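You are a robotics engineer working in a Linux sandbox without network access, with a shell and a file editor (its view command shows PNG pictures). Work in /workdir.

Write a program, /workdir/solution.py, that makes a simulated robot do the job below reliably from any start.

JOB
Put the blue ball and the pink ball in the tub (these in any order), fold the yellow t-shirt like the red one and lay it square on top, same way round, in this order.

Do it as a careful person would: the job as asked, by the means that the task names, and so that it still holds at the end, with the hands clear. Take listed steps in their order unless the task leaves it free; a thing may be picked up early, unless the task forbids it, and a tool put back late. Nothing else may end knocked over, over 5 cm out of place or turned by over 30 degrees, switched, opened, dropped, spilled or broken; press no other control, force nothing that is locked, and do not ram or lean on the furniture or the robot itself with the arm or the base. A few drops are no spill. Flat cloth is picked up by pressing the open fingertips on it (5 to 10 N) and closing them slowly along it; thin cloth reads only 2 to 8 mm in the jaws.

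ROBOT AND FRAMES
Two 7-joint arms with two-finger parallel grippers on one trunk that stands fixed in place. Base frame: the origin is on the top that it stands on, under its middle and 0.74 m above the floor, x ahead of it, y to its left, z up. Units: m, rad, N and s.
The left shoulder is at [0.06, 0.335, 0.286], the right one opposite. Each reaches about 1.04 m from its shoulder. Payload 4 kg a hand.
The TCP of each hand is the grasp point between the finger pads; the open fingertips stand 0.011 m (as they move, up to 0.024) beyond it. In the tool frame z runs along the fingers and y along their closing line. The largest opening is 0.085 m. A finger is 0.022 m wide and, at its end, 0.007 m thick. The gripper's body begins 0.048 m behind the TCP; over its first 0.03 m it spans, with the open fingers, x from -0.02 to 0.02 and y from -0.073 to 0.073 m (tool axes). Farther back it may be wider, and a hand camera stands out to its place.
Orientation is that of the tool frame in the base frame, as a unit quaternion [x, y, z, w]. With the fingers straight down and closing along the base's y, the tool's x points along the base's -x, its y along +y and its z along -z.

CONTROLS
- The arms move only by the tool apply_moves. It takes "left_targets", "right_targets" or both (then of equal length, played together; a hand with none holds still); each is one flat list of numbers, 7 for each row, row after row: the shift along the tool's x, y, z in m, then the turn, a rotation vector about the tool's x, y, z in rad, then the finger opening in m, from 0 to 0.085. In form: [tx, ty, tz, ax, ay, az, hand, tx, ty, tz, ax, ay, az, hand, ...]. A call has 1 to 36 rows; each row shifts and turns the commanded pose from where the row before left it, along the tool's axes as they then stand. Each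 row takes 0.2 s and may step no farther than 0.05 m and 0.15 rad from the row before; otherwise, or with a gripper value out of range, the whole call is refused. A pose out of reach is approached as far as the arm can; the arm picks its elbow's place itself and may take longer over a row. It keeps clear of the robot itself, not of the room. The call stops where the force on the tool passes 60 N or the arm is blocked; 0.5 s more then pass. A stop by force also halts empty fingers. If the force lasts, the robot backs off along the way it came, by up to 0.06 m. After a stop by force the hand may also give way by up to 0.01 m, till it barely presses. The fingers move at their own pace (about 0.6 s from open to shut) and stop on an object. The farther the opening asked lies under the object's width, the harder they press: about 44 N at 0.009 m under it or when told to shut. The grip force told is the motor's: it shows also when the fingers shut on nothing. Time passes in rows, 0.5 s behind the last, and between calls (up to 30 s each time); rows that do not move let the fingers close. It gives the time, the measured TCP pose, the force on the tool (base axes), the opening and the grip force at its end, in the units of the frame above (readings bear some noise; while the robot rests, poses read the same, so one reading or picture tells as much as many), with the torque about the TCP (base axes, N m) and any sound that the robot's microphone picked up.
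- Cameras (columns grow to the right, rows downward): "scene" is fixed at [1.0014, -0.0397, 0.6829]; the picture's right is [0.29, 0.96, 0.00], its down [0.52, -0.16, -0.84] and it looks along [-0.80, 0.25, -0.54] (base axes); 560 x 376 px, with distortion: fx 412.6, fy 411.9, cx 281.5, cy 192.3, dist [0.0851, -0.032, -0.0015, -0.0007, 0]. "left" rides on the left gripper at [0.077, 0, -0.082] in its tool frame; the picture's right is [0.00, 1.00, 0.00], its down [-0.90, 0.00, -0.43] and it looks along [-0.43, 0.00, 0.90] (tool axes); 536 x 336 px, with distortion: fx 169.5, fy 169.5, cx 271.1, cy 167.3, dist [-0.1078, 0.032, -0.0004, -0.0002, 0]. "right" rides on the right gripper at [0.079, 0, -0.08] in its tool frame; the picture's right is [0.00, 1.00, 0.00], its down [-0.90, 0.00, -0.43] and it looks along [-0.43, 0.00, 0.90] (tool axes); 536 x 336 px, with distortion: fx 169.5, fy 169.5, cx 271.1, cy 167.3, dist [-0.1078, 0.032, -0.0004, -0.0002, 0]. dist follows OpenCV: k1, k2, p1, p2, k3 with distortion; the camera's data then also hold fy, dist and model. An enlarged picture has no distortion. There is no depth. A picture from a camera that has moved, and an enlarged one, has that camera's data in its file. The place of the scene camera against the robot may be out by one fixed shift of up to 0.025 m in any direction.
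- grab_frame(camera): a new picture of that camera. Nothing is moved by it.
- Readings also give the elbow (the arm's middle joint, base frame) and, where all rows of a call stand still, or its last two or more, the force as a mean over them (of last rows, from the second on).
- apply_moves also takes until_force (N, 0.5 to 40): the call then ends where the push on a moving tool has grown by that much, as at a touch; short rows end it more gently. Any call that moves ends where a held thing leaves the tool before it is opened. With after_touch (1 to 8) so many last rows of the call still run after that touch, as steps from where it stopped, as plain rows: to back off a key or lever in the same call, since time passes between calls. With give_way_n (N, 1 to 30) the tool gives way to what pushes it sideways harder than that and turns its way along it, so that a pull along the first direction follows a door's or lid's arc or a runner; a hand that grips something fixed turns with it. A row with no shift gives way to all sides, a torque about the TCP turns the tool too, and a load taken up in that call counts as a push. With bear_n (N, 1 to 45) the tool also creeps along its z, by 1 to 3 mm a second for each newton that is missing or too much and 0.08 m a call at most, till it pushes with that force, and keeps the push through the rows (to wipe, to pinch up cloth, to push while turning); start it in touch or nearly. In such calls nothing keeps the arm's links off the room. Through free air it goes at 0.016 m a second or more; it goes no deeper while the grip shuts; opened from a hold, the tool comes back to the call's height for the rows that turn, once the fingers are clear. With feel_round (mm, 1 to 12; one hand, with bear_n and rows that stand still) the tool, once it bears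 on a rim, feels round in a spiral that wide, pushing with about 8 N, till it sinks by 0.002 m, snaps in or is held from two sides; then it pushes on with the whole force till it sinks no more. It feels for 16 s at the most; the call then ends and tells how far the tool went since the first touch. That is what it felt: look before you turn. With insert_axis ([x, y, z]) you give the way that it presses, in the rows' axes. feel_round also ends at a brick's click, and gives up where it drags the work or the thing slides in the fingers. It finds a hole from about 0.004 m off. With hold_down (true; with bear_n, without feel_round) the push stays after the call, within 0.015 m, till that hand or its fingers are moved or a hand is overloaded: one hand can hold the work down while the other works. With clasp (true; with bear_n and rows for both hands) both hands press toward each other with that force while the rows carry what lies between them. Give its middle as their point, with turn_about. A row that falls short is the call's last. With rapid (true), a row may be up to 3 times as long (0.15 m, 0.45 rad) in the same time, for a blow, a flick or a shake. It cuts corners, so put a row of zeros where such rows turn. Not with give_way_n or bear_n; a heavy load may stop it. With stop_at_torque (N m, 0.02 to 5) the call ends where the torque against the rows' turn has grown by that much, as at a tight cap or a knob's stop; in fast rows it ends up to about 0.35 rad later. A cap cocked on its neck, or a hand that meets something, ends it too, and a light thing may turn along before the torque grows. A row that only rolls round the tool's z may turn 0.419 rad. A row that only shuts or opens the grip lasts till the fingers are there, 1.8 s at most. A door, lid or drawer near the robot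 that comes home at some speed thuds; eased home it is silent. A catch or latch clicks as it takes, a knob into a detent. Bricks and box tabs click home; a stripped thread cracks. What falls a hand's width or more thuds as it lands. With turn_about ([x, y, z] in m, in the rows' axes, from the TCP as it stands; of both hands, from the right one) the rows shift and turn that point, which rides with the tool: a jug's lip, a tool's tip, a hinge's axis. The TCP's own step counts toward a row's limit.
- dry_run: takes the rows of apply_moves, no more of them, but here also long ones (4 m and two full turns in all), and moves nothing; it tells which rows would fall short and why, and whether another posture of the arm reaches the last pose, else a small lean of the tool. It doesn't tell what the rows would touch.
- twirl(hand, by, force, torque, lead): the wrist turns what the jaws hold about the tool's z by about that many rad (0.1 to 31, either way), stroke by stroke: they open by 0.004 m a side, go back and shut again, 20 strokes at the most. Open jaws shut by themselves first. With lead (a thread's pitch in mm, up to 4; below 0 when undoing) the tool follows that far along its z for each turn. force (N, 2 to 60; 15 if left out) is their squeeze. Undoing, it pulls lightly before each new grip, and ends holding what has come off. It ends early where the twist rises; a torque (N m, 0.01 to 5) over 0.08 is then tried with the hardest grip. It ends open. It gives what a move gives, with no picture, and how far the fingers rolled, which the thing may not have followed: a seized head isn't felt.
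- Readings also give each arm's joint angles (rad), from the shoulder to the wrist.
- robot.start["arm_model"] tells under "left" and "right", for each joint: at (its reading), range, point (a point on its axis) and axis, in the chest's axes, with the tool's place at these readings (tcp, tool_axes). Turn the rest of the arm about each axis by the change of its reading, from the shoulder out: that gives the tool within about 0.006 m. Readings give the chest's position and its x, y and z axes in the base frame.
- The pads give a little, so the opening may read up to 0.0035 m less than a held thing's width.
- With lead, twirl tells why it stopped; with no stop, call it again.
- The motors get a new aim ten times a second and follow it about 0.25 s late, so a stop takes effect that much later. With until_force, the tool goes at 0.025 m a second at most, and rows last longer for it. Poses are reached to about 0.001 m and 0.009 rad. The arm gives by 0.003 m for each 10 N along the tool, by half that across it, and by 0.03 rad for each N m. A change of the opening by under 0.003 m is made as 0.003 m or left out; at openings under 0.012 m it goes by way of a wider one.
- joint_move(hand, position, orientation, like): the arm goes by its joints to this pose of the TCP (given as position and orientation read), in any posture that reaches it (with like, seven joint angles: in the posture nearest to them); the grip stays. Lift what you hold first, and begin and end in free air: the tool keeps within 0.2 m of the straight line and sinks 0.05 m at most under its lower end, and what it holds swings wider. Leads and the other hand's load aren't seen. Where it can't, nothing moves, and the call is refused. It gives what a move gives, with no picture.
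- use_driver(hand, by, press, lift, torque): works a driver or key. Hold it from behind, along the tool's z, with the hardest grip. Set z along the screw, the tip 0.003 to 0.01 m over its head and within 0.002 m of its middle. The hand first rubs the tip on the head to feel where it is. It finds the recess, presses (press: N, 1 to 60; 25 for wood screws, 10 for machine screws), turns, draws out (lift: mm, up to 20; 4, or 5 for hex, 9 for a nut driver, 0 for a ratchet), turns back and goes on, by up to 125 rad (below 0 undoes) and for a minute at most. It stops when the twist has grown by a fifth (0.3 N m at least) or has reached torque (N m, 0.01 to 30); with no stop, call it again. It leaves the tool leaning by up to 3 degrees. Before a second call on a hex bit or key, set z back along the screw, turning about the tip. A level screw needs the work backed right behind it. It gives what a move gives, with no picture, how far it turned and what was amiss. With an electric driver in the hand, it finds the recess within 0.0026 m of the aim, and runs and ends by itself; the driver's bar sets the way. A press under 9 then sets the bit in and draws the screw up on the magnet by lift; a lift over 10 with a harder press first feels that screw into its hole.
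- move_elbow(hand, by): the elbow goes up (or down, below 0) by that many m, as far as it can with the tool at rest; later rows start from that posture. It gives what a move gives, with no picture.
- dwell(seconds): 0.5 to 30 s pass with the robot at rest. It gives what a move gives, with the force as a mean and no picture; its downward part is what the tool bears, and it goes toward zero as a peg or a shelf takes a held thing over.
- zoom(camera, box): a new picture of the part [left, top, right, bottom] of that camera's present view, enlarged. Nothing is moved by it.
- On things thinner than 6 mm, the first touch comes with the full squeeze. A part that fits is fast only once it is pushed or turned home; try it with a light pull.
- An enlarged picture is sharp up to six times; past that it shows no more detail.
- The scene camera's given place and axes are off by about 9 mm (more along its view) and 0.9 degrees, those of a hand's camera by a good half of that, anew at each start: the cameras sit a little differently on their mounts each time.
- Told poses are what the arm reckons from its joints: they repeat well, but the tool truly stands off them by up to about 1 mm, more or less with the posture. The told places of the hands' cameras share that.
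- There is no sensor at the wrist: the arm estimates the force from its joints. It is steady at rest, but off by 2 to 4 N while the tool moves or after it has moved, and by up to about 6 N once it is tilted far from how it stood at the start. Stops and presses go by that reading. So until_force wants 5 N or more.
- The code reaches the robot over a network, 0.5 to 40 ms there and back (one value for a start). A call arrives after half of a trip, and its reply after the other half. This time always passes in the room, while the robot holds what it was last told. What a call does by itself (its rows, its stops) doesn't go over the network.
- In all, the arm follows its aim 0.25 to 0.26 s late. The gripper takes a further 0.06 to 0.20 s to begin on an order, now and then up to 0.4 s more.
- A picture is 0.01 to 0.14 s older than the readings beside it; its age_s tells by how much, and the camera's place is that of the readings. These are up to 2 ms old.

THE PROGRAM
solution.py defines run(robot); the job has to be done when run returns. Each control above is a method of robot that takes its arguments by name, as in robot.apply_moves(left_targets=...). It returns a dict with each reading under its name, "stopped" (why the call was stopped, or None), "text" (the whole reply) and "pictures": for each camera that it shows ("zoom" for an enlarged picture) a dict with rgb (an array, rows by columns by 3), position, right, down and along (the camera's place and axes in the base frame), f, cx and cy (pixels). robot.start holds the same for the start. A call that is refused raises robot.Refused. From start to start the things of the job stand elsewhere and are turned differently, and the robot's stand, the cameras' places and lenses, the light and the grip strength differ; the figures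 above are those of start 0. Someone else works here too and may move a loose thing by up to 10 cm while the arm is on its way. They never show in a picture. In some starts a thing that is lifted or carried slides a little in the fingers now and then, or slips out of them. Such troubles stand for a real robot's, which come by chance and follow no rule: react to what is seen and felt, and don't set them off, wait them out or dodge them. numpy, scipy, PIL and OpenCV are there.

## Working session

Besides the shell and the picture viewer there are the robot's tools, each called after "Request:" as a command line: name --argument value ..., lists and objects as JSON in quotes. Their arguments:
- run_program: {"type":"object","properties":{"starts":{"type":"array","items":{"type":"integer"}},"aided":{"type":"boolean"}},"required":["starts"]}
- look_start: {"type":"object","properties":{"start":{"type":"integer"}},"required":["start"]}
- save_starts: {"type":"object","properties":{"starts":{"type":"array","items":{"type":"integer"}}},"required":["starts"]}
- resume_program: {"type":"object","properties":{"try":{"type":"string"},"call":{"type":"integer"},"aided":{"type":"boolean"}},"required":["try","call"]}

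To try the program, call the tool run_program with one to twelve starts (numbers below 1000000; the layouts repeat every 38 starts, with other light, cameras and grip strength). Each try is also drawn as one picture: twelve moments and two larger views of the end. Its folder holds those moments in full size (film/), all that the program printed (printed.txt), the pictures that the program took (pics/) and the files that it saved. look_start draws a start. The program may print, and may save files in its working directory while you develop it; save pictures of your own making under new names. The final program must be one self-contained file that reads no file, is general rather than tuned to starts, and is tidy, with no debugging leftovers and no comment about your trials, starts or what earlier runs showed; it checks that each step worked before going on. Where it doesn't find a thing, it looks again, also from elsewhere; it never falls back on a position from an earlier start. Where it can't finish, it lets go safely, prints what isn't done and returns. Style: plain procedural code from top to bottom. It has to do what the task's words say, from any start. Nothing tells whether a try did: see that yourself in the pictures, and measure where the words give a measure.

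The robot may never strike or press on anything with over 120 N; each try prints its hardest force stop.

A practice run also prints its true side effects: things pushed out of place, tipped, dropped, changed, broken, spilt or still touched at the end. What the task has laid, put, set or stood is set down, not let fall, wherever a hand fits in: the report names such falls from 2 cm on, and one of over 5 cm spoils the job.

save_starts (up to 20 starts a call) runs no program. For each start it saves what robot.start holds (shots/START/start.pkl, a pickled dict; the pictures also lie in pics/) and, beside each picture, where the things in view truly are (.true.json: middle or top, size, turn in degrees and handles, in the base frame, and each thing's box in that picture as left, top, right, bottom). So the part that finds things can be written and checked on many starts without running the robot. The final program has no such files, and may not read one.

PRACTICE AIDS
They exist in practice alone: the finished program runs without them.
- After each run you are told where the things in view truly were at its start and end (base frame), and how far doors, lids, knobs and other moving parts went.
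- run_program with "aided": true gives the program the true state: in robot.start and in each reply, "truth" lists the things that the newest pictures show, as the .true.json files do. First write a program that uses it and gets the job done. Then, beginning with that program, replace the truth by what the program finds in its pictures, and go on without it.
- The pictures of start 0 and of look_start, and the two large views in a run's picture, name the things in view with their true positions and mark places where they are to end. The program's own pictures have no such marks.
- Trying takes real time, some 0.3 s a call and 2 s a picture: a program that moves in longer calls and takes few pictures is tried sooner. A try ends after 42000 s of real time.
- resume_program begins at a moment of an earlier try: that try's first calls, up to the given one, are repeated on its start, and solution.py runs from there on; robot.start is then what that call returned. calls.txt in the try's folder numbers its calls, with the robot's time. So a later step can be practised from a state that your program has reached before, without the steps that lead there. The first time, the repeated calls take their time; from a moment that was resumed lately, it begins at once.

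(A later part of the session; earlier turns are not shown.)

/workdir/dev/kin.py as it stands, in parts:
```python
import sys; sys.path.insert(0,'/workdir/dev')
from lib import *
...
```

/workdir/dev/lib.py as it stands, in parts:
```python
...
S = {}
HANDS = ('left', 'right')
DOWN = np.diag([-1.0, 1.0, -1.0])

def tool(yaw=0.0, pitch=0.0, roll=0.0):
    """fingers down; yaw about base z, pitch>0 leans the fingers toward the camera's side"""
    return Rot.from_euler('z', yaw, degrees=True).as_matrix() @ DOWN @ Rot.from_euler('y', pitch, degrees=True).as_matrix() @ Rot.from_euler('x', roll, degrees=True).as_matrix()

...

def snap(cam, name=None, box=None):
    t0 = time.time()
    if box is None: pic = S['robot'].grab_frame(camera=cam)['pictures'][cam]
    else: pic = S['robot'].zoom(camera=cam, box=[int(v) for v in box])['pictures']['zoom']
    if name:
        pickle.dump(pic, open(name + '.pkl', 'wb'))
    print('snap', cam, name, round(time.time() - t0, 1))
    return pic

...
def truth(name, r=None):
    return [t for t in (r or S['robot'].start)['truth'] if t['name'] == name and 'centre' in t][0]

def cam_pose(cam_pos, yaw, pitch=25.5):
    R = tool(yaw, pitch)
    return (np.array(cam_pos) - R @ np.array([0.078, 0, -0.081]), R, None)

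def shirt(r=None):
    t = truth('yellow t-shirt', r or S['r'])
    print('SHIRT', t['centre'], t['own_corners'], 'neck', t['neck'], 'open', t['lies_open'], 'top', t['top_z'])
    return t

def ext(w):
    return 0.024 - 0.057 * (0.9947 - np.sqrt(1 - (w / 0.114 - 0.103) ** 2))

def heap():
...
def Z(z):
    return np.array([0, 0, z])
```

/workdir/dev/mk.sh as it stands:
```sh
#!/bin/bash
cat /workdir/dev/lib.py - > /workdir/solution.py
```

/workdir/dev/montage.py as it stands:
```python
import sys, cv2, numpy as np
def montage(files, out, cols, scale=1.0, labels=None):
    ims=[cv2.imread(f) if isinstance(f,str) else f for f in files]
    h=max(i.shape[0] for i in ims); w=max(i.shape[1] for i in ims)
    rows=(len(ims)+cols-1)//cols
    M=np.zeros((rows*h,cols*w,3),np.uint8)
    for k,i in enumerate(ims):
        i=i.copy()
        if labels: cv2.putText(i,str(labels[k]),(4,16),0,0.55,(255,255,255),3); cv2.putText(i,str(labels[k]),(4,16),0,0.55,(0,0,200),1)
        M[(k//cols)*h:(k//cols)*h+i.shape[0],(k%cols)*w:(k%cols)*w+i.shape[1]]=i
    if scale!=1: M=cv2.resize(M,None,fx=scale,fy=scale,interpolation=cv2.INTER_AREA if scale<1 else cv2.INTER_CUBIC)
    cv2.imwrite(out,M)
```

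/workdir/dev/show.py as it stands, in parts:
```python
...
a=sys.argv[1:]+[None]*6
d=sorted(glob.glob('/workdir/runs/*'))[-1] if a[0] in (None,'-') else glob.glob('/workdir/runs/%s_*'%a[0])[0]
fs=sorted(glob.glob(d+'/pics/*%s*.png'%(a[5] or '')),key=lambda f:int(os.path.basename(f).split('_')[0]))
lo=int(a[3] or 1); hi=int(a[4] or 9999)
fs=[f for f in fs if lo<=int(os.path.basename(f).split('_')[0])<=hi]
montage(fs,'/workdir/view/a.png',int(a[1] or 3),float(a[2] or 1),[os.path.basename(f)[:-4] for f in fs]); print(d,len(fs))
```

Request:
run_program --starts '[0,1,4,13]' --aided true

```text
start 0: the program ran to its end; ended at 15 s after 6 calls; force stops 0; side effects: ld tee is still touched; picture: runs/005_start0/film.png
truly, at the start (base frame, m): blue ball middle [0.358, 0.517, 0.024], turned 163.0 degrees; tub top [0.361, 0.664, 0.004], turned 86.0 degrees; pink ball middle [0.341, 0.338, 0.024], turned 61.0 degrees; yellow t-shirt middle [0.253, -0.112, 0.029], its own corners (two of the hem, then the upper outer ends) [[0.327, -0.099, 0.002], [0.299, -0.085, 0.001], [0.194, -0.132, 0.001], [0.349, -0.065, 0.002]], the middle of its top edge [0.314, -0.146, 0.036], 23% lying open; tub middle [0.361, 0.664, 0.015], turned 86.0 degrees; folded red t-shirt middle [0.133, 0.515, 0.031], turned 104.0 degrees; folded green t-shirt middle [0.123, 0.502, 0.01], turned 101.0 degrees
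truly, at the end (base frame, m): blue ball middle [0.358, 0.517, 0.024], turned 163.0 degrees; tub top [0.361, 0.664, 0.004], turned 86.0 degrees; pink ball middle [0.341, 0.338, 0.024], turned 61.0 degrees; yellow t-shirt middle [0.264, -0.092, 0.042], its own corners (two of the hem, then the upper outer ends) [[0.334, -0.078, 0.002], [0.298, -0.075, 0.001], [0.196, -0.134, 0.001], [0.343, 0.011, 0.123]], the middle of its top edge [0.32, -0.117, 0.016], 22% lying open
[t=5.6 real 3.6s] left [0.3799, 0.1997, 0.2508] w=0.0516 F=[1.0, 1.1, -0.6] right [0.3001, -0.3002, 0.2512] w=0.0504 F=[1.8, 2.2, 0.9] 
[t=11.7 real 53.3s] left [0.3461, -0.0793, 0.0261] w=0.004 F=[0.8, -1.5, 1.5] 
snap left None 1.2
SHIRT [0.258, -0.113, 0.025] [[0.325, -0.089, 0.002], [0.297, -0.079, 0.001], [0.194, -0.132, 0.001], [0.354, -0.078, 0.001]] neck [0.314, -0.171, 0.022] open 0.23 top 0.083
[t=15.0 real 42.9s] left [0.3442, 0.0031, 0.1487] w=0.0036 F=[-0.4, -0.8, -2.2] right [0.3046, -0.2405, 0.1994] w=0.0504 F=[-1.1, -0.4, 0.0] 
snap right None 0.5
snap scene None 0.6
SHIRT [0.264, -0.092, 0.042] [[0.334, -0.078, 0.002], [0.298, -0.075, 0.001], [0.196, -0.134, 0.001], [0.343, 0.011, 0.123]] neck [0.32, -0.118, 0.016] open 0.22 top 0.155

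start 1: the program ran to its end; ended at 15 s after 6 calls; force stops 0; side effects: ld tee is still touched; picture: runs/005_start1/film.png
truly, at the start (base frame, m): blue ball middle [0.381, 0.568, 0.024], turned 170.0 degrees; tub top [0.317, 0.729, 0.004], turned 67.0 degrees; pink ball middle [0.405, 0.388, 0.024], turned -47.0 degrees; yellow t-shirt middle [0.231, -0.059, 0.029], its own corners (two of the hem, then the upper outer ends) [[0.301, -0.031, 0.002], [0.271, -0.023, 0.001], [0.178, -0.091, 0.001], [0.315, 0.007, 0.002]], the middle of its top edge [0.298, -0.08, 0.036], 22% lying open; tub middle [0.317, 0.729, 0.015], turned 67.0 degrees; folded red t-shirt middle [0.082, 0.63, 0.031], turned 117.0 degrees; folded green t-shirt middle [0.075, 0.625, 0.01], turned 115.0 degrees
truly, at the end (base frame, m): blue ball middle [0.381, 0.568, 0.024], turned 170.0 degrees; tub top [0.317, 0.729, 0.004], turned 67.0 degrees; pink ball middle [0.405, 0.388, 0.024], turned -47.0 degrees; yellow t-shirt middle [0.243, -0.029, 0.04], its own corners (two of the hem, then the upper outer ends) [[0.316, 0.076, 0.004], [0.271, -0.016, 0.002], [0.18, -0.091, 0.001], [0.311, 0.08, 0.124]], the middle of its top edge [0.303, -0.054, 0.017], 24% lying open
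[t=5.2 real 3.5s] left [0.3797, 0.1998, 0.2493] w=0.0492 F=[-1.0, 0.7, 0.9] right [0.2996, -0.3002, 0.2504] w=0.0492 F=[-0.5, -1.6, 0.8] 
[t=11.2 real 58.2s] left [0.315, -0.0086, 0.0263] w=0.0036 F=[-1.4, 0.3, 5.1] 
snap left None 1.0
SHIRT [0.236, -0.059, 0.025] [[0.298, -0.023, 0.001], [0.269, -0.019, 0.001], [0.178, -0.091, 0.001], [0.323, -0.006, 0.001]] neck [0.302, -0.105, 0.021] open 0.22 top 0.084
[t=14.7 real 42.8s] left [0.3136, 0.0733, 0.1493] w=0.0036 F=[-0.6, -0.4, -0.2] right [0.2997, -0.1735, 0.1993] w=0.0492 F=[-1.2, 0.0, 0.1] 
snap right None 0.5
snap scene None 0.6
SHIRT [0.243, -0.029, 0.04] [[0.316, 0.076, 0.004], [0.271, -0.016, 0.002], [0.18, -0.091, 0.001], [0.311, 0.08, 0.124]] neck [0.303, -0.054, 0.017] open 0.24 top 0.154

start 4: the program ran to its end; ended at 6 s after 6 calls; force stops 0; side effects: none; picture: runs/005_start4/film.png
truly, at the start (base frame, m): blue ball middle [0.387, 0.309, 0.024], turned 157.0 degrees; tub top [0.373, 0.715, 0.004], turned 96.0 degrees; pink ball middle [0.318, 0.453, 0.024], turned 32.0 degrees; yellow t-shirt middle [0.199, -0.041, 0.029], its own corners (two of the hem, then the upper outer ends) [[0.275, -0.041, 0.002], [0.25, -0.022, 0.001], [0.138, -0.051, 0.001], [0.302, -0.011, 0.002]], the middle of its top edge [0.254, -0.085, 0.036], 23% lying open; tub middle [0.373, 0.715, 0.015], turned 96.0 degrees; folded red t-shirt middle [0.133, 0.681, 0.031], turned 82.0 degrees; folded green t-shirt middle [0.123, 0.685, 0.01], turned 79.0 degrees
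truly, at the end (base frame, m): blue ball middle [0.387, 0.309, 0.024], turned 157.0 degrees; tub top [0.373, 0.715, 0.004], turned 96.0 degrees; pink ball middle [0.318, 0.453, 0.024], turned 32.0 degrees; yellow t-shirt middle [0.199, -0.041, 0.029], its own corners (two of the hem, then the upper outer ends) [[0.275, -0.041, 0.002], [0.25, -0.022, 0.001], [0.138, -0.051, 0.001], [0.302, -0.011, 0.002]], the middle of its top edge [0.254, -0.085, 0.036], 23% lying open; tub middle [0.373, 0.715, 0.015], turned 96.0 degrees
[t=3.3 real 2.2s] left [0.4122, 0.4062, 0.2554] w=0.068 F=[0.1, 0.2, 0.7] right [0.3366, -0.1295, 0.2443] w=0.068 F=[0.3, 1.1, 1.8] 
[t=4.5 real 0.8s] left [0.4043, 0.3883, 0.2483] w=0.0499 F=[0.3, 0.3, 0.8] 
snap left None 0.4
SHIRT [0.199, -0.041, 0.029] [[0.275, -0.041, 0.002], [0.25, -0.022, 0.001], [0.138, -0.051, 0.001], [0.302, -0.011, 0.002]] neck [0.254, -0.085, 0.036] open 0.23 top 0.097
[t=5.7 real 1.0s] left [0.3977, 0.3709, 0.2409] w=0.0 F=[0.3, 1.1, 0.7] right [0.3277, -0.1371, 0.2405] w=0.0499 F=[-0.8, 1.2, 1.9] 
snap right None 0.5
snap scene None 0.4
SHIRT [0.199, -0.041, 0.029] [[0.275, -0.041, 0.002], [0.25, -0.022, 0.001], [0.138, -0.051, 0.001], [0.302, -0.011, 0.002]] neck [0.254, -0.085, 0.036] open 0.23 top 0.097

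start 13: the program ran to its end; ended at 15 s after 6 calls; force stops 0; side effects: ld tee is still touched; picture: runs/005_start13/film.png
truly, at the start (base frame, m): blue ball middle [0.418, 0.559, 0.024], turned 89.0 degrees; tub top [0.397, 0.686, 0.004], turned 92.0 degrees; pink ball middle [0.398, 0.388, 0.024], turned 56.0 degrees; yellow t-shirt middle [0.296, -0.073, 0.029], its own corners (two of the hem, then the upper outer ends) [[0.363, -0.037, 0.002], [0.331, -0.033, 0.001], [0.247, -0.111, 0.001], [0.372, 0.002, 0.002]], the middle of its top edge [0.365, -0.086, 0.036], 23% lying open; tub middle [0.397, 0.686, 0.015], turned 92.0 degrees; folded red t-shirt middle [0.177, 0.603, 0.031], turned 93.0 degrees; folded green t-shirt middle [0.166, 0.598, 0.01], turned 90.0 degrees
truly, at the end (base frame, m): blue ball middle [0.418, 0.559, 0.024], turned 89.0 degrees; tub top [0.397, 0.686, 0.004], turned 92.0 degrees; pink ball middle [0.398, 0.388, 0.024], turned 56.0 degrees; yellow t-shirt middle [0.311, -0.04, 0.042], its own corners (two of the hem, then the upper outer ends) [[0.366, 0.076, 0.002], [0.332, -0.023, 0.002], [0.252, -0.111, 0.001], [0.366, 0.08, 0.124]], the middle of its top edge [0.366, -0.058, 0.011], 25% lying open
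[t=5.2 real 3.6s] left [0.3795, 0.2004, 0.2491] w=0.0512 F=[0.1, -0.9, -1.5] right [0.3003, -0.2999, 0.2496] w=0.0492 F=[-1.6, 3.1, 0.6] 
[t=11.1 real 57.8s] left [0.3746, -0.0135, 0.0262] w=0.004 F=[0.0, -1.2, 4.0] 
snap left None 0.6
SHIRT [0.301, -0.072, 0.025] [[0.356, -0.028, 0.001], [0.328, -0.028, 0.001], [0.247, -0.112, 0.001], [0.385, -0.009, 0.001]] neck [0.373, -0.11, 0.022] open 0.22 top 0.083
[t=14.6 real 41.9s] left [0.3709, 0.0695, 0.1496] w=0.004 F=[-1.3, -2.4, -0.1] right [0.3743, -0.1796, 0.2004] w=0.0492 F=[-0.1, 1.7, 0.6] 
snap right None 0.5
snap scene None 0.6
SHIRT [0.311, -0.04, 0.042] [[0.366, 0.076, 0.002], [0.332, -0.023, 0.002], [0.252, -0.111, 0.001], [0.366, 0.08, 0.124]] neck [0.365, -0.057, 0.011] open 0.25 top 0.16
```

```bash
cd /workdir; ls -l --time-style=full-iso runs/*/printed.txt runs/*/solution.py
```

```text
-rw-r--r-- 1 agent agent 3226 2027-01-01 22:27:58.380640478 +0000 runs/003_start0/printed.txt
-rw-r--r-- 1 agent agent 5935 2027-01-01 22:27:51.774025133 +0000 runs/003_start0/solution.py
-rw-r--r-- 1 agent agent 3799 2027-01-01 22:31:30.031819607 +0000 runs/004_start0/printed.txt
-rw-r--r-- 1 agent agent 5935 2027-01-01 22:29:00.665470449 +0000 runs/004_start0/solution.py
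-rw-r--r-- 1 agent agent  762 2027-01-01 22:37:32.951836957 +0000 runs/005_start0/printed.txt
-rw-r--r-- 1 agent agent 6478 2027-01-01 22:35:50.433752370 +0000 runs/005_start0/solution.py
-rw-r--r-- 1 agent agent  760 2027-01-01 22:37:38.931837243 +0000 runs/005_start1/printed.txt
-rw-r--r-- 1 agent agent 6478 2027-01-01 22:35:51.861516528 +0000 runs/005_start1/solution.py
-rw-r--r-- 1 agent agent  758 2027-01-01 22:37:37.527837176 +0000 runs/005_start13/printed.txt
-rw-r--r-- 1 agent agent 6478 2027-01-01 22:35:51.944911932 +0000 runs/005_start13/solution.py
-rw-r--r-- 1 agent agent  747 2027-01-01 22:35:57.379832388 +0000 runs/005_start4/printed.txt
-rw-r--r-- 1 agent agent 6478 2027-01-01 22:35:51.324017107 +0000 runs/005_start4/solution.py
```

```bash
cd /workdir; cat > dev/showm.py <<'E'
import sys,glob,os; sys.path.insert(0,'/workdir/dev')
from montage import *
# showm.py RUN scale pattern lo hi : one row per try
a=sys.argv[1:]+[None]*6
run=a[0] if a[0] not in (None,'-') else os.path.basename(sorted(glob.glob('/workdir/runs/*'))[-1]).split('_')[0]
rows=[]
for d in sorted(glob.glob('/workdir/runs/%s_*'%run),key=lambda d:int(d.split('start')[-1].split('_')[0])):
    fs=sorted(glob.glob(d+'/pics/*%s*.png'%(a[2] or '').replace('-','')),key=lambda f:int(os.path.basename(f).split('_')[0]))
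    fs=[f for f in fs if int(a[3] or 1)<=int(os.path.basename(f).split('_')[0])<=int(a[4] or 9999)]
    rows.append(fs)
n=max(map(len,rows)); ims=[];L=[]
for fs in rows:
    for k in range(n):
        ims.append(fs[k] if k<len(fs) else np.zeros((10,10,3),np.uint8)); L.append(fs[k].split('/')[-3][4:]+' '+os.path.basename(fs[k])[:-4] if k<len(fs) else '')
montage(ims,'/workdir/view/a.png',int(a[5] or n),float(a[1] or 1),L)
E
python3 dev/showm.py - 0.9; cat runs/005_start4/calls.txt
```

```text
1 3.3 s apply_moves
2 4.5 s apply_moves
3 4.5 s grab_frame
4 5.7 s apply_moves
5 5.7 s grab_frame
6 5.7 s grab_frame
```

View /workdir/view/a.png

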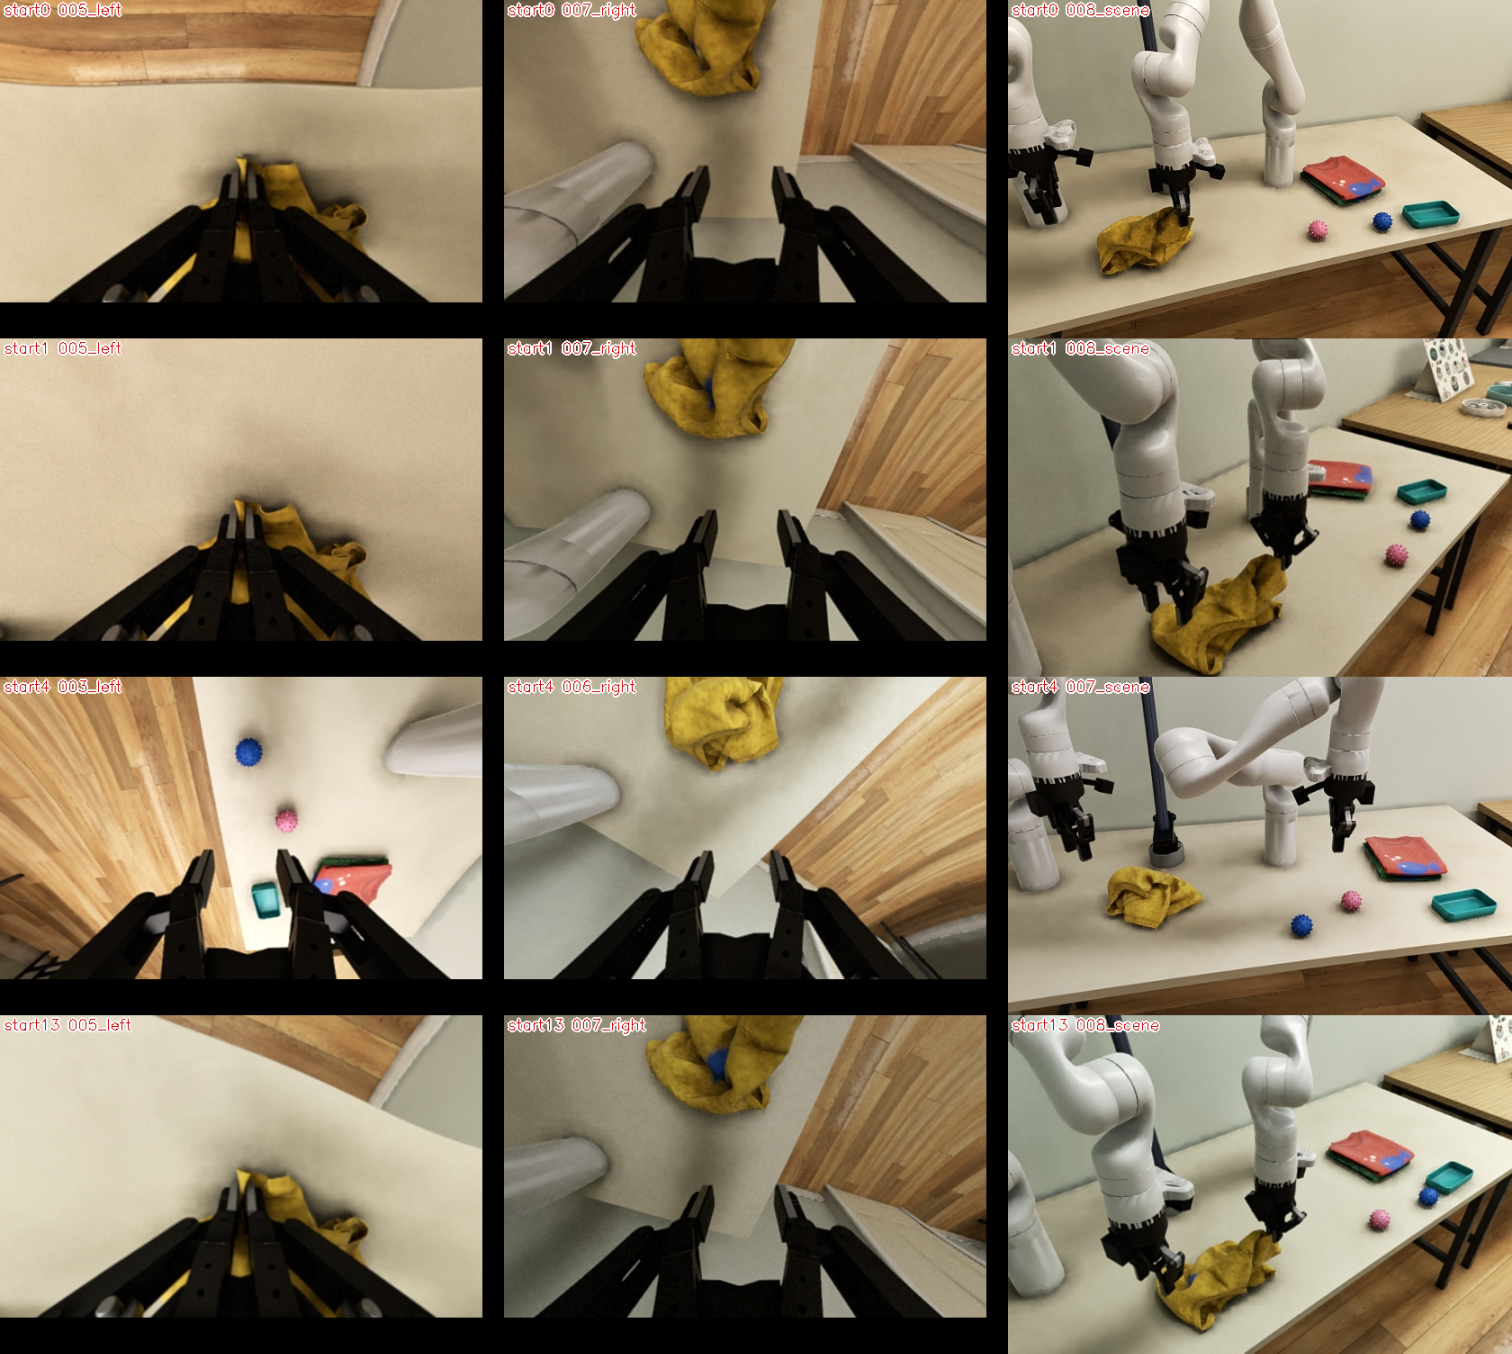

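```bash
cd /workdir; python3 - <<'E'
s=open('dev/lib.py').read()
a=s.index('def tool('); b=s.index('def snap(')
new='''def turn_of(q):
    return Rot.from_rotvec([q[5], -q[4], 0], degrees=True).as_matrix() @ Rot.from_euler('z', q[3], degrees=True).as_matrix() @ DOWN

def measured(r, h, near):
    R = Rot.from_quat(r[h + '_orientation']).as_matrix()
    d = R[:, 2]; n = np.hypot(d[0], d[1])
    lean = d[:2] / max(n, 1e-9) * np.degrees(np.arctan2(n, -d[2]))
    Y = Rot.from_rotvec([lean[1], -lean[0], 0], degrees=True).as_matrix().T @ R @ DOWN
    yaw = np.degrees(np.arctan2(Y[1, 0], Y[0, 0]))
    return np.array([*r[h + '_position'], near + (yaw - near + 180) % 360 - 180, *lean])

def begin(robot):
    S['robot'] = robot; r = S['r'] = robot.start
    for h in HANDS:
        w = r[h + '_grip_width']
        q = r[h + '_joint angles']; p = r[h + '_position']
        az = np.degrees(np.arctan2(p[1] - (0.335 if h == 'left' else -0.335), p[0] - 0.06))
        near = az - 180 + np.degrees(q[6]) * (-1 if h == 'left' else 1)
        S[h] = np.r_[measured(r, h, near), 0.085 if w > 0.08 else 0.0 if w < 0.015 else w]

def W(p=None, yaw=None, lean=None, grip=None):
    q = np.full(7, np.nan)
    if p is not None: q[:3] = p
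    if yaw is not None: q[3] = yaw
    if lean is not None: q[4:6] = lean
    if grip is not None: q[6] = grip
    return q

def plan(ways, step, turn, least):
    m = len(next(iter(ways.values())))
    steps = step if isinstance(step, list) else [step] * m
    counts = list(least) if isinstance(least, list) else [least] * m
    full = {}
    for h, way in ways.items():
        full[h] = [S[h]]
        for i, q in enumerate(way):
            q = np.where(np.isnan(q), full[h][-1], q); d = q - full[h][-1]
            full[h].append(q)
            ang = max(Rot.from_matrix(turn_of(q - d * u).T @ turn_of(q - d * (u + 0.05))).magnitude() * 20 for u in (0, 0.3, 0.6, 0.95))
            counts[i] = max(counts[i], int(np.ceil(np.linalg.norm(d[:3]) / steps[i] - 1e-6)), int(np.ceil(ang / turn - 1e-6)))
    poses = {h: np.array([f[0]] + [f[i] + (f[i + 1] - f[i]) * k / n for i, n in enumerate(counts) for k in range(1, n + 1)]) for h, f in full.items()}
    return poses

def rows_of(poses):
    out = []
    for a, b in zip(poses[:-1], poses[1:]):
        R = turn_of(a)
        out += [*(R.T @ (b[:3] - a[:3])), *Rot.from_matrix(R.T @ turn_of(b)).as_rotvec(), np.clip(b[6], 0, 0.085)]
    return [float(v) for v in out]

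def go(left=None, right=None, step=0.045, turn=0.14, least=1, **kw):
    ways = {h: (w if isinstance(w, list) else [w]) for h, w in (('left', left), ('right', right)) if w is not None}
    poses = plan(ways, step, turn, least)
    n = len(next(iter(poses.values()))) - 1
    for a in range(0, n, 36):
        t0 = time.time()
        r = S['r'] = S['robot'].apply_moves(**{h + '_targets': rows_of(P[a:a + 37]) for h, P in poses.items()}, **kw)
        short = False
        for h, P in poses.items():
            S[h] = P[a:a + 37][-1].copy()
            m = measured(r, h, S[h][3])
            if r['stopped'] or np.linalg.norm(m[:3] - S[h][:3]) > 0.008:
                short = True; S[h][:6] = m
        print(f"[t={r['time']:.1f} n={n} real {time.time()-t0:.0f}s]", *(f"{h} {r[h+'_position']} err={np.round(np.array(r[h+'_position'])-poses[h][a:a + 37][-1][:3],4).tolist()} w={r[h+'_grip_width']} F={r[h+'_wrist_force']}" for h in poses), r['stopped'] or '')
        extra = [l for l in r['text'].split('\\n') if not l.startswith(('time', 'left_', 'right_', 'chest', 'left joints', 'right joints'))]
        if extra: print('   ', extra)
        if short: print('   SHORT'); return False
    return True

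def variant(n):
    import os
    run = os.getcwd().split('/')[-1].split('_')[0]
    for k in range(99):
        try:
            os.makedirs(f'/workdir/dev/lock/{run}_{k}'); print('VARIANT', k % n); return k % n
        except FileExistsError: pass

def rest(n):
    r = S['r'] = S['robot'].dwell(seconds=n)

'''
s=s[:a]+new+s[b:]
a=s.index('def cam_pose('); b=s.index('def shirt(')
s=s[:a]+'''def eye(cam_pos, target, yaw):
    """pose that puts the camera at cam_pos, looking at target, with the given yaw"""
    d = np.array(target, float) - cam_pos; d /= np.linalg.norm(d)
    from scipy.optimize import least_squares
    l = least_squares(lambda l: turn_of([0, 0, 0, yaw, *l]) @ np.array([-0.43, 0, 0.903]) - d, [0.0, 0.0]).x
    return W(np.array(cam_pos) - turn_of([0, 0, 0, yaw, *l]) @ np.array([0.078, 0, -0.081]), yaw, l)

def pinch(h, p, yaw, w=0.05, lean=(0, 0), over=0.1):
    p = np.array([p[0], p[1], 0.0])
    go(**{h: [W(p + Z(over), yaw, lean, w), W(p + Z(0.05)), W(p + Z(ext(w))), W(p + Z(0.0235), grip=0.0), W()]}, least=[1, 1, 2, 5, 1])

'''+s[b:]
s=s.replace("    print('snap', cam, name, round(time.time() - t0, 1))\n","")
s=s.replace("    if box is None: pic = S['robot'].grab_frame(camera=cam)['pictures'][cam]","    if box is None:\n        S['r'] = S['robot'].grab_frame(camera=cam); pic = S['r']['pictures'][cam]")
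s=s.replace("    t = truth('yellow t-shirt', r or S['r'])\n","    try: t = truth('yellow t-shirt', r or S['r'])\n    except IndexError: print('SHIRT not seen'); return\n")
open('dev/lib.py','w').write(s)
E
mkdir -p dev/lock; chmod 777 dev/lock; dev/mk.sh <<'E'

def run(robot):
    begin(robot)
    print(S['left'], S['right'])
    v = variant(4)
    f, a = heap()
    A = f(0.345, -0.078); C = f(0.305, -0.2)
    go(right=W([0.35, -0.35, 0.25], -90, (0, 0), 0.05), left=W([0.38, 0.2, 0.25], -180, (0, 0), 0.05))
    pinch('left', A, a - 180)
    if v == 0:
        go(left=[W(A + Z(0.4)), W([0.55, 0.1, 0.55], -100, (30, -20))], right=[W(), W([0.5, -0.32, 0.3], -180, (0, 70))])
        rest(1.0)
        for y in (-100, -160, -220, -280):
            go(left=W(yaw=y)); snap('right'); shirt()
    if v == 1:
        go(left=W(A + [0, 0.05, 0.15], a - 90))
        snap('scene'); shirt()
        C = f(0.31, -0.17)
        go(right=eye(np.array([C[0], C[1] - 0.05, 0.25]), C, -270)); snap('right')
    if v == 2:
        go(left=[W([0.3, -0.25, 0.42]), W([0.27, -0.25, 0.40]), W([0.27, 0.05, 0.15]), W([0.27, 0.3, 0.03])], right=[W([0.35, -0.5, 0.25]), W(), W(), W()])
        go(right=eye(np.array([0.25, -0.1, 0.4]), [0.25, -0.1, 0], -90)); snap('right'); shirt()
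    if v == 3:
        go(left=[W(A + Z(0.4)), W([0.55, 0.1, 0.55], -180, (30, -20))], right=[W(), W([0.5, -0.32, 0.3], -180, (0, 70))])
        rest(1.0); snap('right'); t = shirt()
        go(right=W([0.5, -0.3, 0.3], -90, (0, 70))); snap('right'); t = shirt()
        go(right=W([0.5, -0.3, 0.3], -0, (0, 70))); snap('right'); t = shirt()
E
```

```text
(no output)
```

Request:
run_program --starts '[0,38,76,114]' --aided true

```text
start 0: the program ran to its end; ended at 30 s after 12 calls; force stops 0; side effects: ld tee is still touched; picture: runs/006_start0/film.png
truly, at the start (base frame, m): blue ball middle [0.358, 0.517, 0.024], turned 163.0 degrees; tub top [0.361, 0.664, 0.004], turned 86.0 degrees; pink ball middle [0.341, 0.338, 0.024], turned 61.0 degrees; yellow t-shirt middle [0.253, -0.112, 0.029], its own corners (two of the hem, then the upper outer ends) [[0.327, -0.099, 0.002], [0.299, -0.085, 0.001], [0.194, -0.132, 0.001], [0.349, -0.065, 0.002]], the middle of its top edge [0.314, -0.146, 0.036], 23% lying open; tub middle [0.361, 0.664, 0.015], turned 86.0 degrees; folded red t-shirt middle [0.133, 0.515, 0.031], turned 104.0 degrees; folded green t-shirt middle [0.123, 0.502, 0.01], turned 101.0 degrees
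truly, at the end (base frame, m): blue ball middle [0.358, 0.517, 0.024], turned 163.0 degrees; tub top [0.361, 0.664, 0.004], turned 86.0 degrees; pink ball middle [0.341, 0.338, 0.024], turned 61.0 degrees; yellow t-shirt middle [0.564, 0.118, 0.289], its own corners (two of the hem, then the upper outer ends) [[0.541, 0.067, 0.215], [0.535, 0.082, 0.058], [0.605, 0.135, 0.1], [0.56, 0.08, 0.534]], the middle of its top edge [0.532, 0.177, 0.338], 12% lying open
[0.4077 0.4654 0.29   0.     0.     0.     0.085 ] [0.3754 0.0234 0.2646 0.     0.     0.     0.085 ]
VARIANT 0
[t=5.1 n=23 real 4s] left [0.38, 0.1996, 0.2508] err=[0.0, -0.0004, 0.0008] w=0.0512 F=[0.8, 1.0, -0.7] right [0.3498, -0.3506, 0.2513] err=[-0.0002, -0.0006, 0.0013] w=0.0512 F=[1.4, 2.6, 0.5] 
[t=16.1 n=18 real 138s] left [0.3446, -0.0793, 0.0261] err=[-0.0004, -0.0013, 0.0026] w=0.004 F=[0.3, -0.7, 2.5] 
[t=21.5 n=24 real 58s] left [0.5495, 0.0999, 0.5512] err=[-0.0005, -0.0001, 0.0012] w=0.004 F=[-0.6, 0.0, -0.9] right [0.5001, -0.3196, 0.3004] err=[0.0001, 0.0004, 0.0004] w=0.0512 F=[0.8, 0.2, -0.1] 
[t=23.7 n=1 real 6s] left [0.5493, 0.0994, 0.5509] err=[-0.0007, -0.0006, 0.0009] w=0.004 F=[-0.6, 0.1, -0.8] 
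SHIRT [0.556, 0.071, 0.303] [[0.59, 0.121, 0.23], [0.612, 0.097, 0.075], [0.521, 0.069, 0.112], [0.563, 0.101, 0.527]] neck [0.555, 0.007, 0.353] open 0.13 top 0.555
[t=25.8 n=8 real 16s] left [0.5498, 0.0999, 0.5508] err=[-0.0002, -0.0001, 0.0008] w=0.004 F=[-0.7, 1.2, -0.2] 
SHIRT [0.538, 0.087, 0.289] [[0.599, 0.053, 0.218], [0.558, 0.044, 0.06], [0.534, 0.127, 0.097], [0.571, 0.097, 0.533]] neck [0.479, 0.07, 0.332] open 0.13 top 0.553
[t=27.9 n=8 real 17s] left [0.5497, 0.0992, 0.5507] err=[-0.0003, -0.0008, 0.0007] w=0.004 F=[0.5, 1.4, -0.5] 
SHIRT [0.546, 0.105, 0.283] [[0.559, 0.045, 0.211], [0.546, 0.058, 0.053], [0.57, 0.141, 0.09], [0.57, 0.086, 0.536]] neck [0.484, 0.136, 0.326] open 0.13 top 0.554
[t=30.1 n=8 real 19s] left [0.5494, 0.0996, 0.5514] err=[-0.0006, -0.0004, 0.0014] w=0.004 F=[0.4, 2.7, -0.8] 
SHIRT [0.564, 0.118, 0.289] [[0.541, 0.067, 0.215], [0.535, 0.082, 0.058], [0.605, 0.135, 0.1], [0.56, 0.08, 0.534]] neck [0.532, 0.177, 0.338] open 0.12 top 0.549

start 38: the program ran to its end; ended at 17 s after 5 calls; force stops 0; side effects: ld tee is still touched; picture: runs/006_start38/film.png
truly, at the start (base frame, m): blue ball middle [0.358, 0.517, 0.024], turned 163.0 degrees; tub top [0.361, 0.664, 0.004], turned 86.0 degrees; pink ball middle [0.341, 0.338, 0.024], turned 61.0 degrees; yellow t-shirt middle [0.253, -0.112, 0.029], its own corners (two of the hem, then the upper outer ends) [[0.327, -0.099, 0.002], [0.299, -0.085, 0.001], [0.194, -0.132, 0.001], [0.349, -0.065, 0.002]], the middle of its top edge [0.314, -0.146, 0.036], 23% lying open; tub middle [0.361, 0.664, 0.015], turned 86.0 degrees; folded red t-shirt middle [0.133, 0.515, 0.031], turned 104.0 degrees; folded green t-shirt middle [0.123, 0.502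, 0.01], turned 101.0 degrees
truly, at the end (base frame, m): blue ball middle [0.358, 0.517, 0.024], turned 163.0 degrees; tub top [0.361, 0.664, 0.004], turned 86.0 degrees; pink ball middle [0.341, 0.338, 0.024], turned 61.0 degrees; yellow t-shirt middle [0.268, -0.202, 0.153], its own corners (two of the hem, then the upper outer ends) [[0.34, -0.236, 0.085], [0.341, -0.149, 0.002], [0.214, -0.234, 0.001], [0.308, -0.2, 0.375]], the middle of its top edge [0.295, -0.257, 0.21], 13% lying open
[0.4464     0.4723     0.2659     0.         0.11459152 0.
 0.085     ] [0.3743 0.0403 0.288  0.     0.     0.     0.085 ]
VARIANT 2
[t=5.7 n=23 real 4s] left [0.3796, 0.2004, 0.2495] err=[-0.0004, 0.0004, -0.0005] w=0.0512 F=[2.3, -1.1, 0.6] right [0.3502, -0.3503, 0.2486] err=[0.0002, -0.0003, -0.0014] w=0.0491 F=[0.5, 1.2, 0.4] 
[t=11.9 n=18 real 78s] left [0.3454, -0.0805, 0.0266] err=[0.0004, -0.0025, 0.0031] w=0.004 F=[1.9, -3.1, 6.5] 
[t=14.8 n=27 real 44s] left [0.3021, -0.2327, 0.3807] err=[0.0321, -0.5327, 0.3507] w=0.004 F=[1.0, -1.9, 2.1] right [0.35, -0.5003, 0.2488] err=[0.0, -0.0003, -0.0012] w=0.0491 F=[0.8, 0.8, 0.8] 
    ['left hand out of reach, approached as far as the arm can: row 10 (row 10: joint 6 at its end (1 is at the shoulder); short by 0.043 m and 0.0 rad)']
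   SHORT
[t=17.1 n=9 real 22s] right [0.2849, -0.2595, 0.2748] err=[0.0349, -0.1239, -0.0185] w=0.0491 F=[5.9, -40.3, -20.9] 
    ['right hand out of reach, approached as far as the arm can: row 7 (row 7: the arm would meet the other arm; short by 0.032 m and 0.035 rad)']
   SHORT
SHIRT [0.268, -0.202, 0.153] [[0.34, -0.236, 0.085], [0.341, -0.149, 0.002], [0.214, -0.234, 0.001], [0.308, -0.2, 0.375]] neck [0.295, -0.257, 0.21] open 0.13 top 0.404

start 76: the program ran to its end; ended at 22 s after 6 calls; force stops 0; side effects: ld tee is still touched; picture: runs/006_start76/film.png
truly, at the start (base frame, m): blue ball middle [0.358, 0.517, 0.024], turned 163.0 degrees; tub top [0.361, 0.664, 0.004], turned 86.0 degrees; pink ball middle [0.341, 0.338, 0.024], turned 61.0 degrees; yellow t-shirt middle [0.253, -0.112, 0.029], its own corners (two of the hem, then the upper outer ends) [[0.327, -0.099, 0.002], [0.299, -0.085, 0.001], [0.194, -0.132, 0.001], [0.349, -0.065, 0.002]], the middle of its top edge [0.314, -0.146, 0.036], 23% lying open; tub middle [0.361, 0.664, 0.015], turned 86.0 degrees; folded red t-shirt middle [0.133, 0.515, 0.031], turned 104.0 degrees; folded green t-shirt middle [0.123, 0.502, 0.01], turned 101.0 degrees
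truly, at the end (base frame, m): blue ball middle [0.358, 0.517, 0.024], turned 163.0 degrees; tub top [0.361, 0.664, 0.004], turned 86.0 degrees; pink ball middle [0.341, 0.338, 0.024], turned 61.0 degrees; yellow t-shirt middle [0.272, -0.1, 0.05], its own corners (two of the hem, then the upper outer ends) [[0.346, -0.042, 0.117], [0.304, -0.083, 0.002], [0.196, -0.133, 0.001], [0.342, -0.02, 0.126]], the middle of its top edge [0.318, -0.141, 0.012], 23% lying open
[0.4256 0.4602 0.2736 0.     0.     0.     0.085 ] [0.3758     0.0156     0.3665     0.         0.11459148 0.11459148
 0.085     ]
VARIANT 1
[t=5.1 n=23 real 4s] left [0.3792, 0.1996, 0.2505] err=[-0.0008, -0.0004, 0.0005] w=0.0503 F=[0.9, -0.1, -1.0] right [0.3496, -0.3507, 0.2501] err=[-0.0004, -0.0007, 0.0001] w=0.0511 F=[-0.6, 1.5, 2.0] 
[t=11.1 n=18 real 65s] left [0.3437, -0.0796, 0.0262] err=[-0.0013, -0.0016, 0.0027] w=0.0044 F=[1.9, -2.3, 0.9] 
[t=14.1 n=12 real 55s] left [0.3432, -0.0282, 0.1508] err=[-0.0018, -0.0002, 0.0008] w=0.0044 F=[2.1, -2.5, -2.2] 
SHIRT [0.272, -0.1, 0.05] [[0.346, -0.042, 0.118], [0.304, -0.083, 0.002], [0.196, -0.133, 0.001], [0.342, -0.02, 0.126]] neck [0.319, -0.143, 0.013] open 0.23 top 0.16
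[t=21.6 n=23 real 68s] right [0.3144, -0.1841, 0.1635] err=[0.0044, -0.0199, 0.0111] w=0.0511 F=[-1.0, 1.0, 0.3] 
    ['right hand out of reach, approached as far as the arm can: row 21 (row 21: the arm would meet the other arm; short by 0.005 m and 0.07 rad)']
   SHORT

start 114: the program ran to its end; ended at 24 s after 9 calls; force stops 0; side effects: ld tee is still touched; picture: runs/006_start114/film.png
truly, at the start (base frame, m): blue ball middle [0.358, 0.517, 0.024], turned 163.0 degrees; tub top [0.361, 0.664, 0.004], turned 86.0 degrees; pink ball middle [0.341, 0.338, 0.024], turned 61.0 degrees; yellow t-shirt middle [0.253, -0.112, 0.029], its own corners (two of the hem, then the upper outer ends) [[0.327, -0.099, 0.002], [0.299, -0.085, 0.001], [0.194, -0.132, 0.001], [0.349, -0.065, 0.002]], the middle of its top edge [0.314, -0.146, 0.036], 23% lying open; tub middle [0.361, 0.664, 0.015], turned 86.0 degrees; folded red t-shirt middle [0.133, 0.515, 0.031], turned 104.0 degrees; folded green t-shirt middle [0.123, 0.502, 0.01], turned 101.0 degrees
truly, at the end (base frame, m): blue ball middle [0.358, 0.517, 0.024], turned 163.0 degrees; tub top [0.361, 0.664, 0.004], turned 86.0 degrees; pink ball middle [0.341, 0.338, 0.024], turned 61.0 degrees; yellow t-shirt middle [0.542, 0.094, 0.286], its own corners (two of the hem, then the upper outer ends) [[0.588, 0.029, 0.224], [0.548, 0.042, 0.067], [0.546, 0.15, 0.095], [0.571, 0.094, 0.535]], the middle of its top edge [0.474, 0.092, 0.331], 13% lying open
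[ 4.18600000e-01  5.19900000e-01  2.94800000e-01 -1.14591521e-01
  1.14591406e-01 -1.14591406e-04  8.50000000e-02] [0.3755     0.0216     0.3555     0.11459152 0.11447678 0.11470596
 0.085     ]
VARIANT 3
[t=5.2 n=23 real 4s] left [0.3795, 0.1992, 0.2516] err=[-0.0005, -0.0008, 0.0016] w=0.0511 F=[-0.5, 0.6, 0.1] right [0.349, -0.3506, 0.2501] err=[-0.001, -0.0006, 0.0001] w=0.0511 F=[0.0, -0.5, 0.6] 
[t=10.8 n=18 real 56s] left [0.3458, -0.0802, 0.0269] err=[0.0008, -0.0022, 0.0034] w=0.0046 F=[0.4, -1.8, 3.3] 
[t=16.3 n=24 real 74s] left [0.5491, 0.1002, 0.552] err=[-0.0009, 0.0002, 0.002] w=0.0046 F=[-0.5, -1.6, -2.0] right [0.4997, -0.3204, 0.2994] err=[-0.0003, -0.0004, -0.0006] w=0.0511 F=[-1.5, -1.0, 1.0] 
SHIRT [0.539, 0.091, 0.286] [[0.576, 0.019, 0.225], [0.536, 0.037, 0.068], [0.545, 0.144, 0.095], [0.571, 0.094, 0.535]] neck [0.472, 0.093, 0.331] open 0.13 top 0.554
[t=20.8 n=12 real 25s] right [0.4993, -0.3002, 0.2993] err=[-0.0007, -0.0002, -0.0007] w=0.0511 F=[0.1, -1.1, 1.7] 
SHIRT [0.542, 0.095, 0.286] [[0.591, 0.031, 0.224], [0.549, 0.043, 0.067], [0.546, 0.151, 0.095], [0.571, 0.094, 0.535]] neck [0.474, 0.092, 0.331] open 0.13 top 0.554
[t=23.6 n=12 real 18s] right [0.499, -0.299, 0.2973] err=[-0.001, 0.001, -0.0027] w=0.0511 F=[-0.7, -1.4, 1.4] stopped in row 10 (right hand): the arm was blocked (upper arm on something outside); the commanded pose is now the measured one
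    ['the right upper arm leant on something, up to 105 N', 'hardest press of base, trunk or arm so far: 58 N', 'stops so far: 1', 'stopped in row 10 (right hand): the arm was blocked (upper arm on something outside); the commanded pose is now the measured one']
   SHORT
SHIRT [0.542, 0.094, 0.286] [[0.588, 0.029, 0.224], [0.548, 0.043, 0.067], [0.546, 0.15, 0.095], [0.571, 0.094, 0.535]] neck [0.474, 0.092, 0.331] open 0.13 top 0.554
```

```bash
cd /workdir; python3 -c "
import sys,glob; sys.path.insert(0,'dev')
from montage import *
fs=sorted(glob.glob('runs/006_start0/pics/0[0-9][1-9]_*.png')+glob.glob('runs/006_start0/pics/01*.png'))+sorted(glob.glob('runs/006_start114/pics/*right.png'))[1:]+[sorted(glob.glob('runs/006_start114/film/*'))[-1],sorted(glob.glob('runs/006_start76/pics/*right.png'))[-1]]
fs=list(dict.fromkeys(fs))
montage(fs,'view/a.png',3,1.1,[f[9:] for f in fs])"
```

```text
(no output)
```

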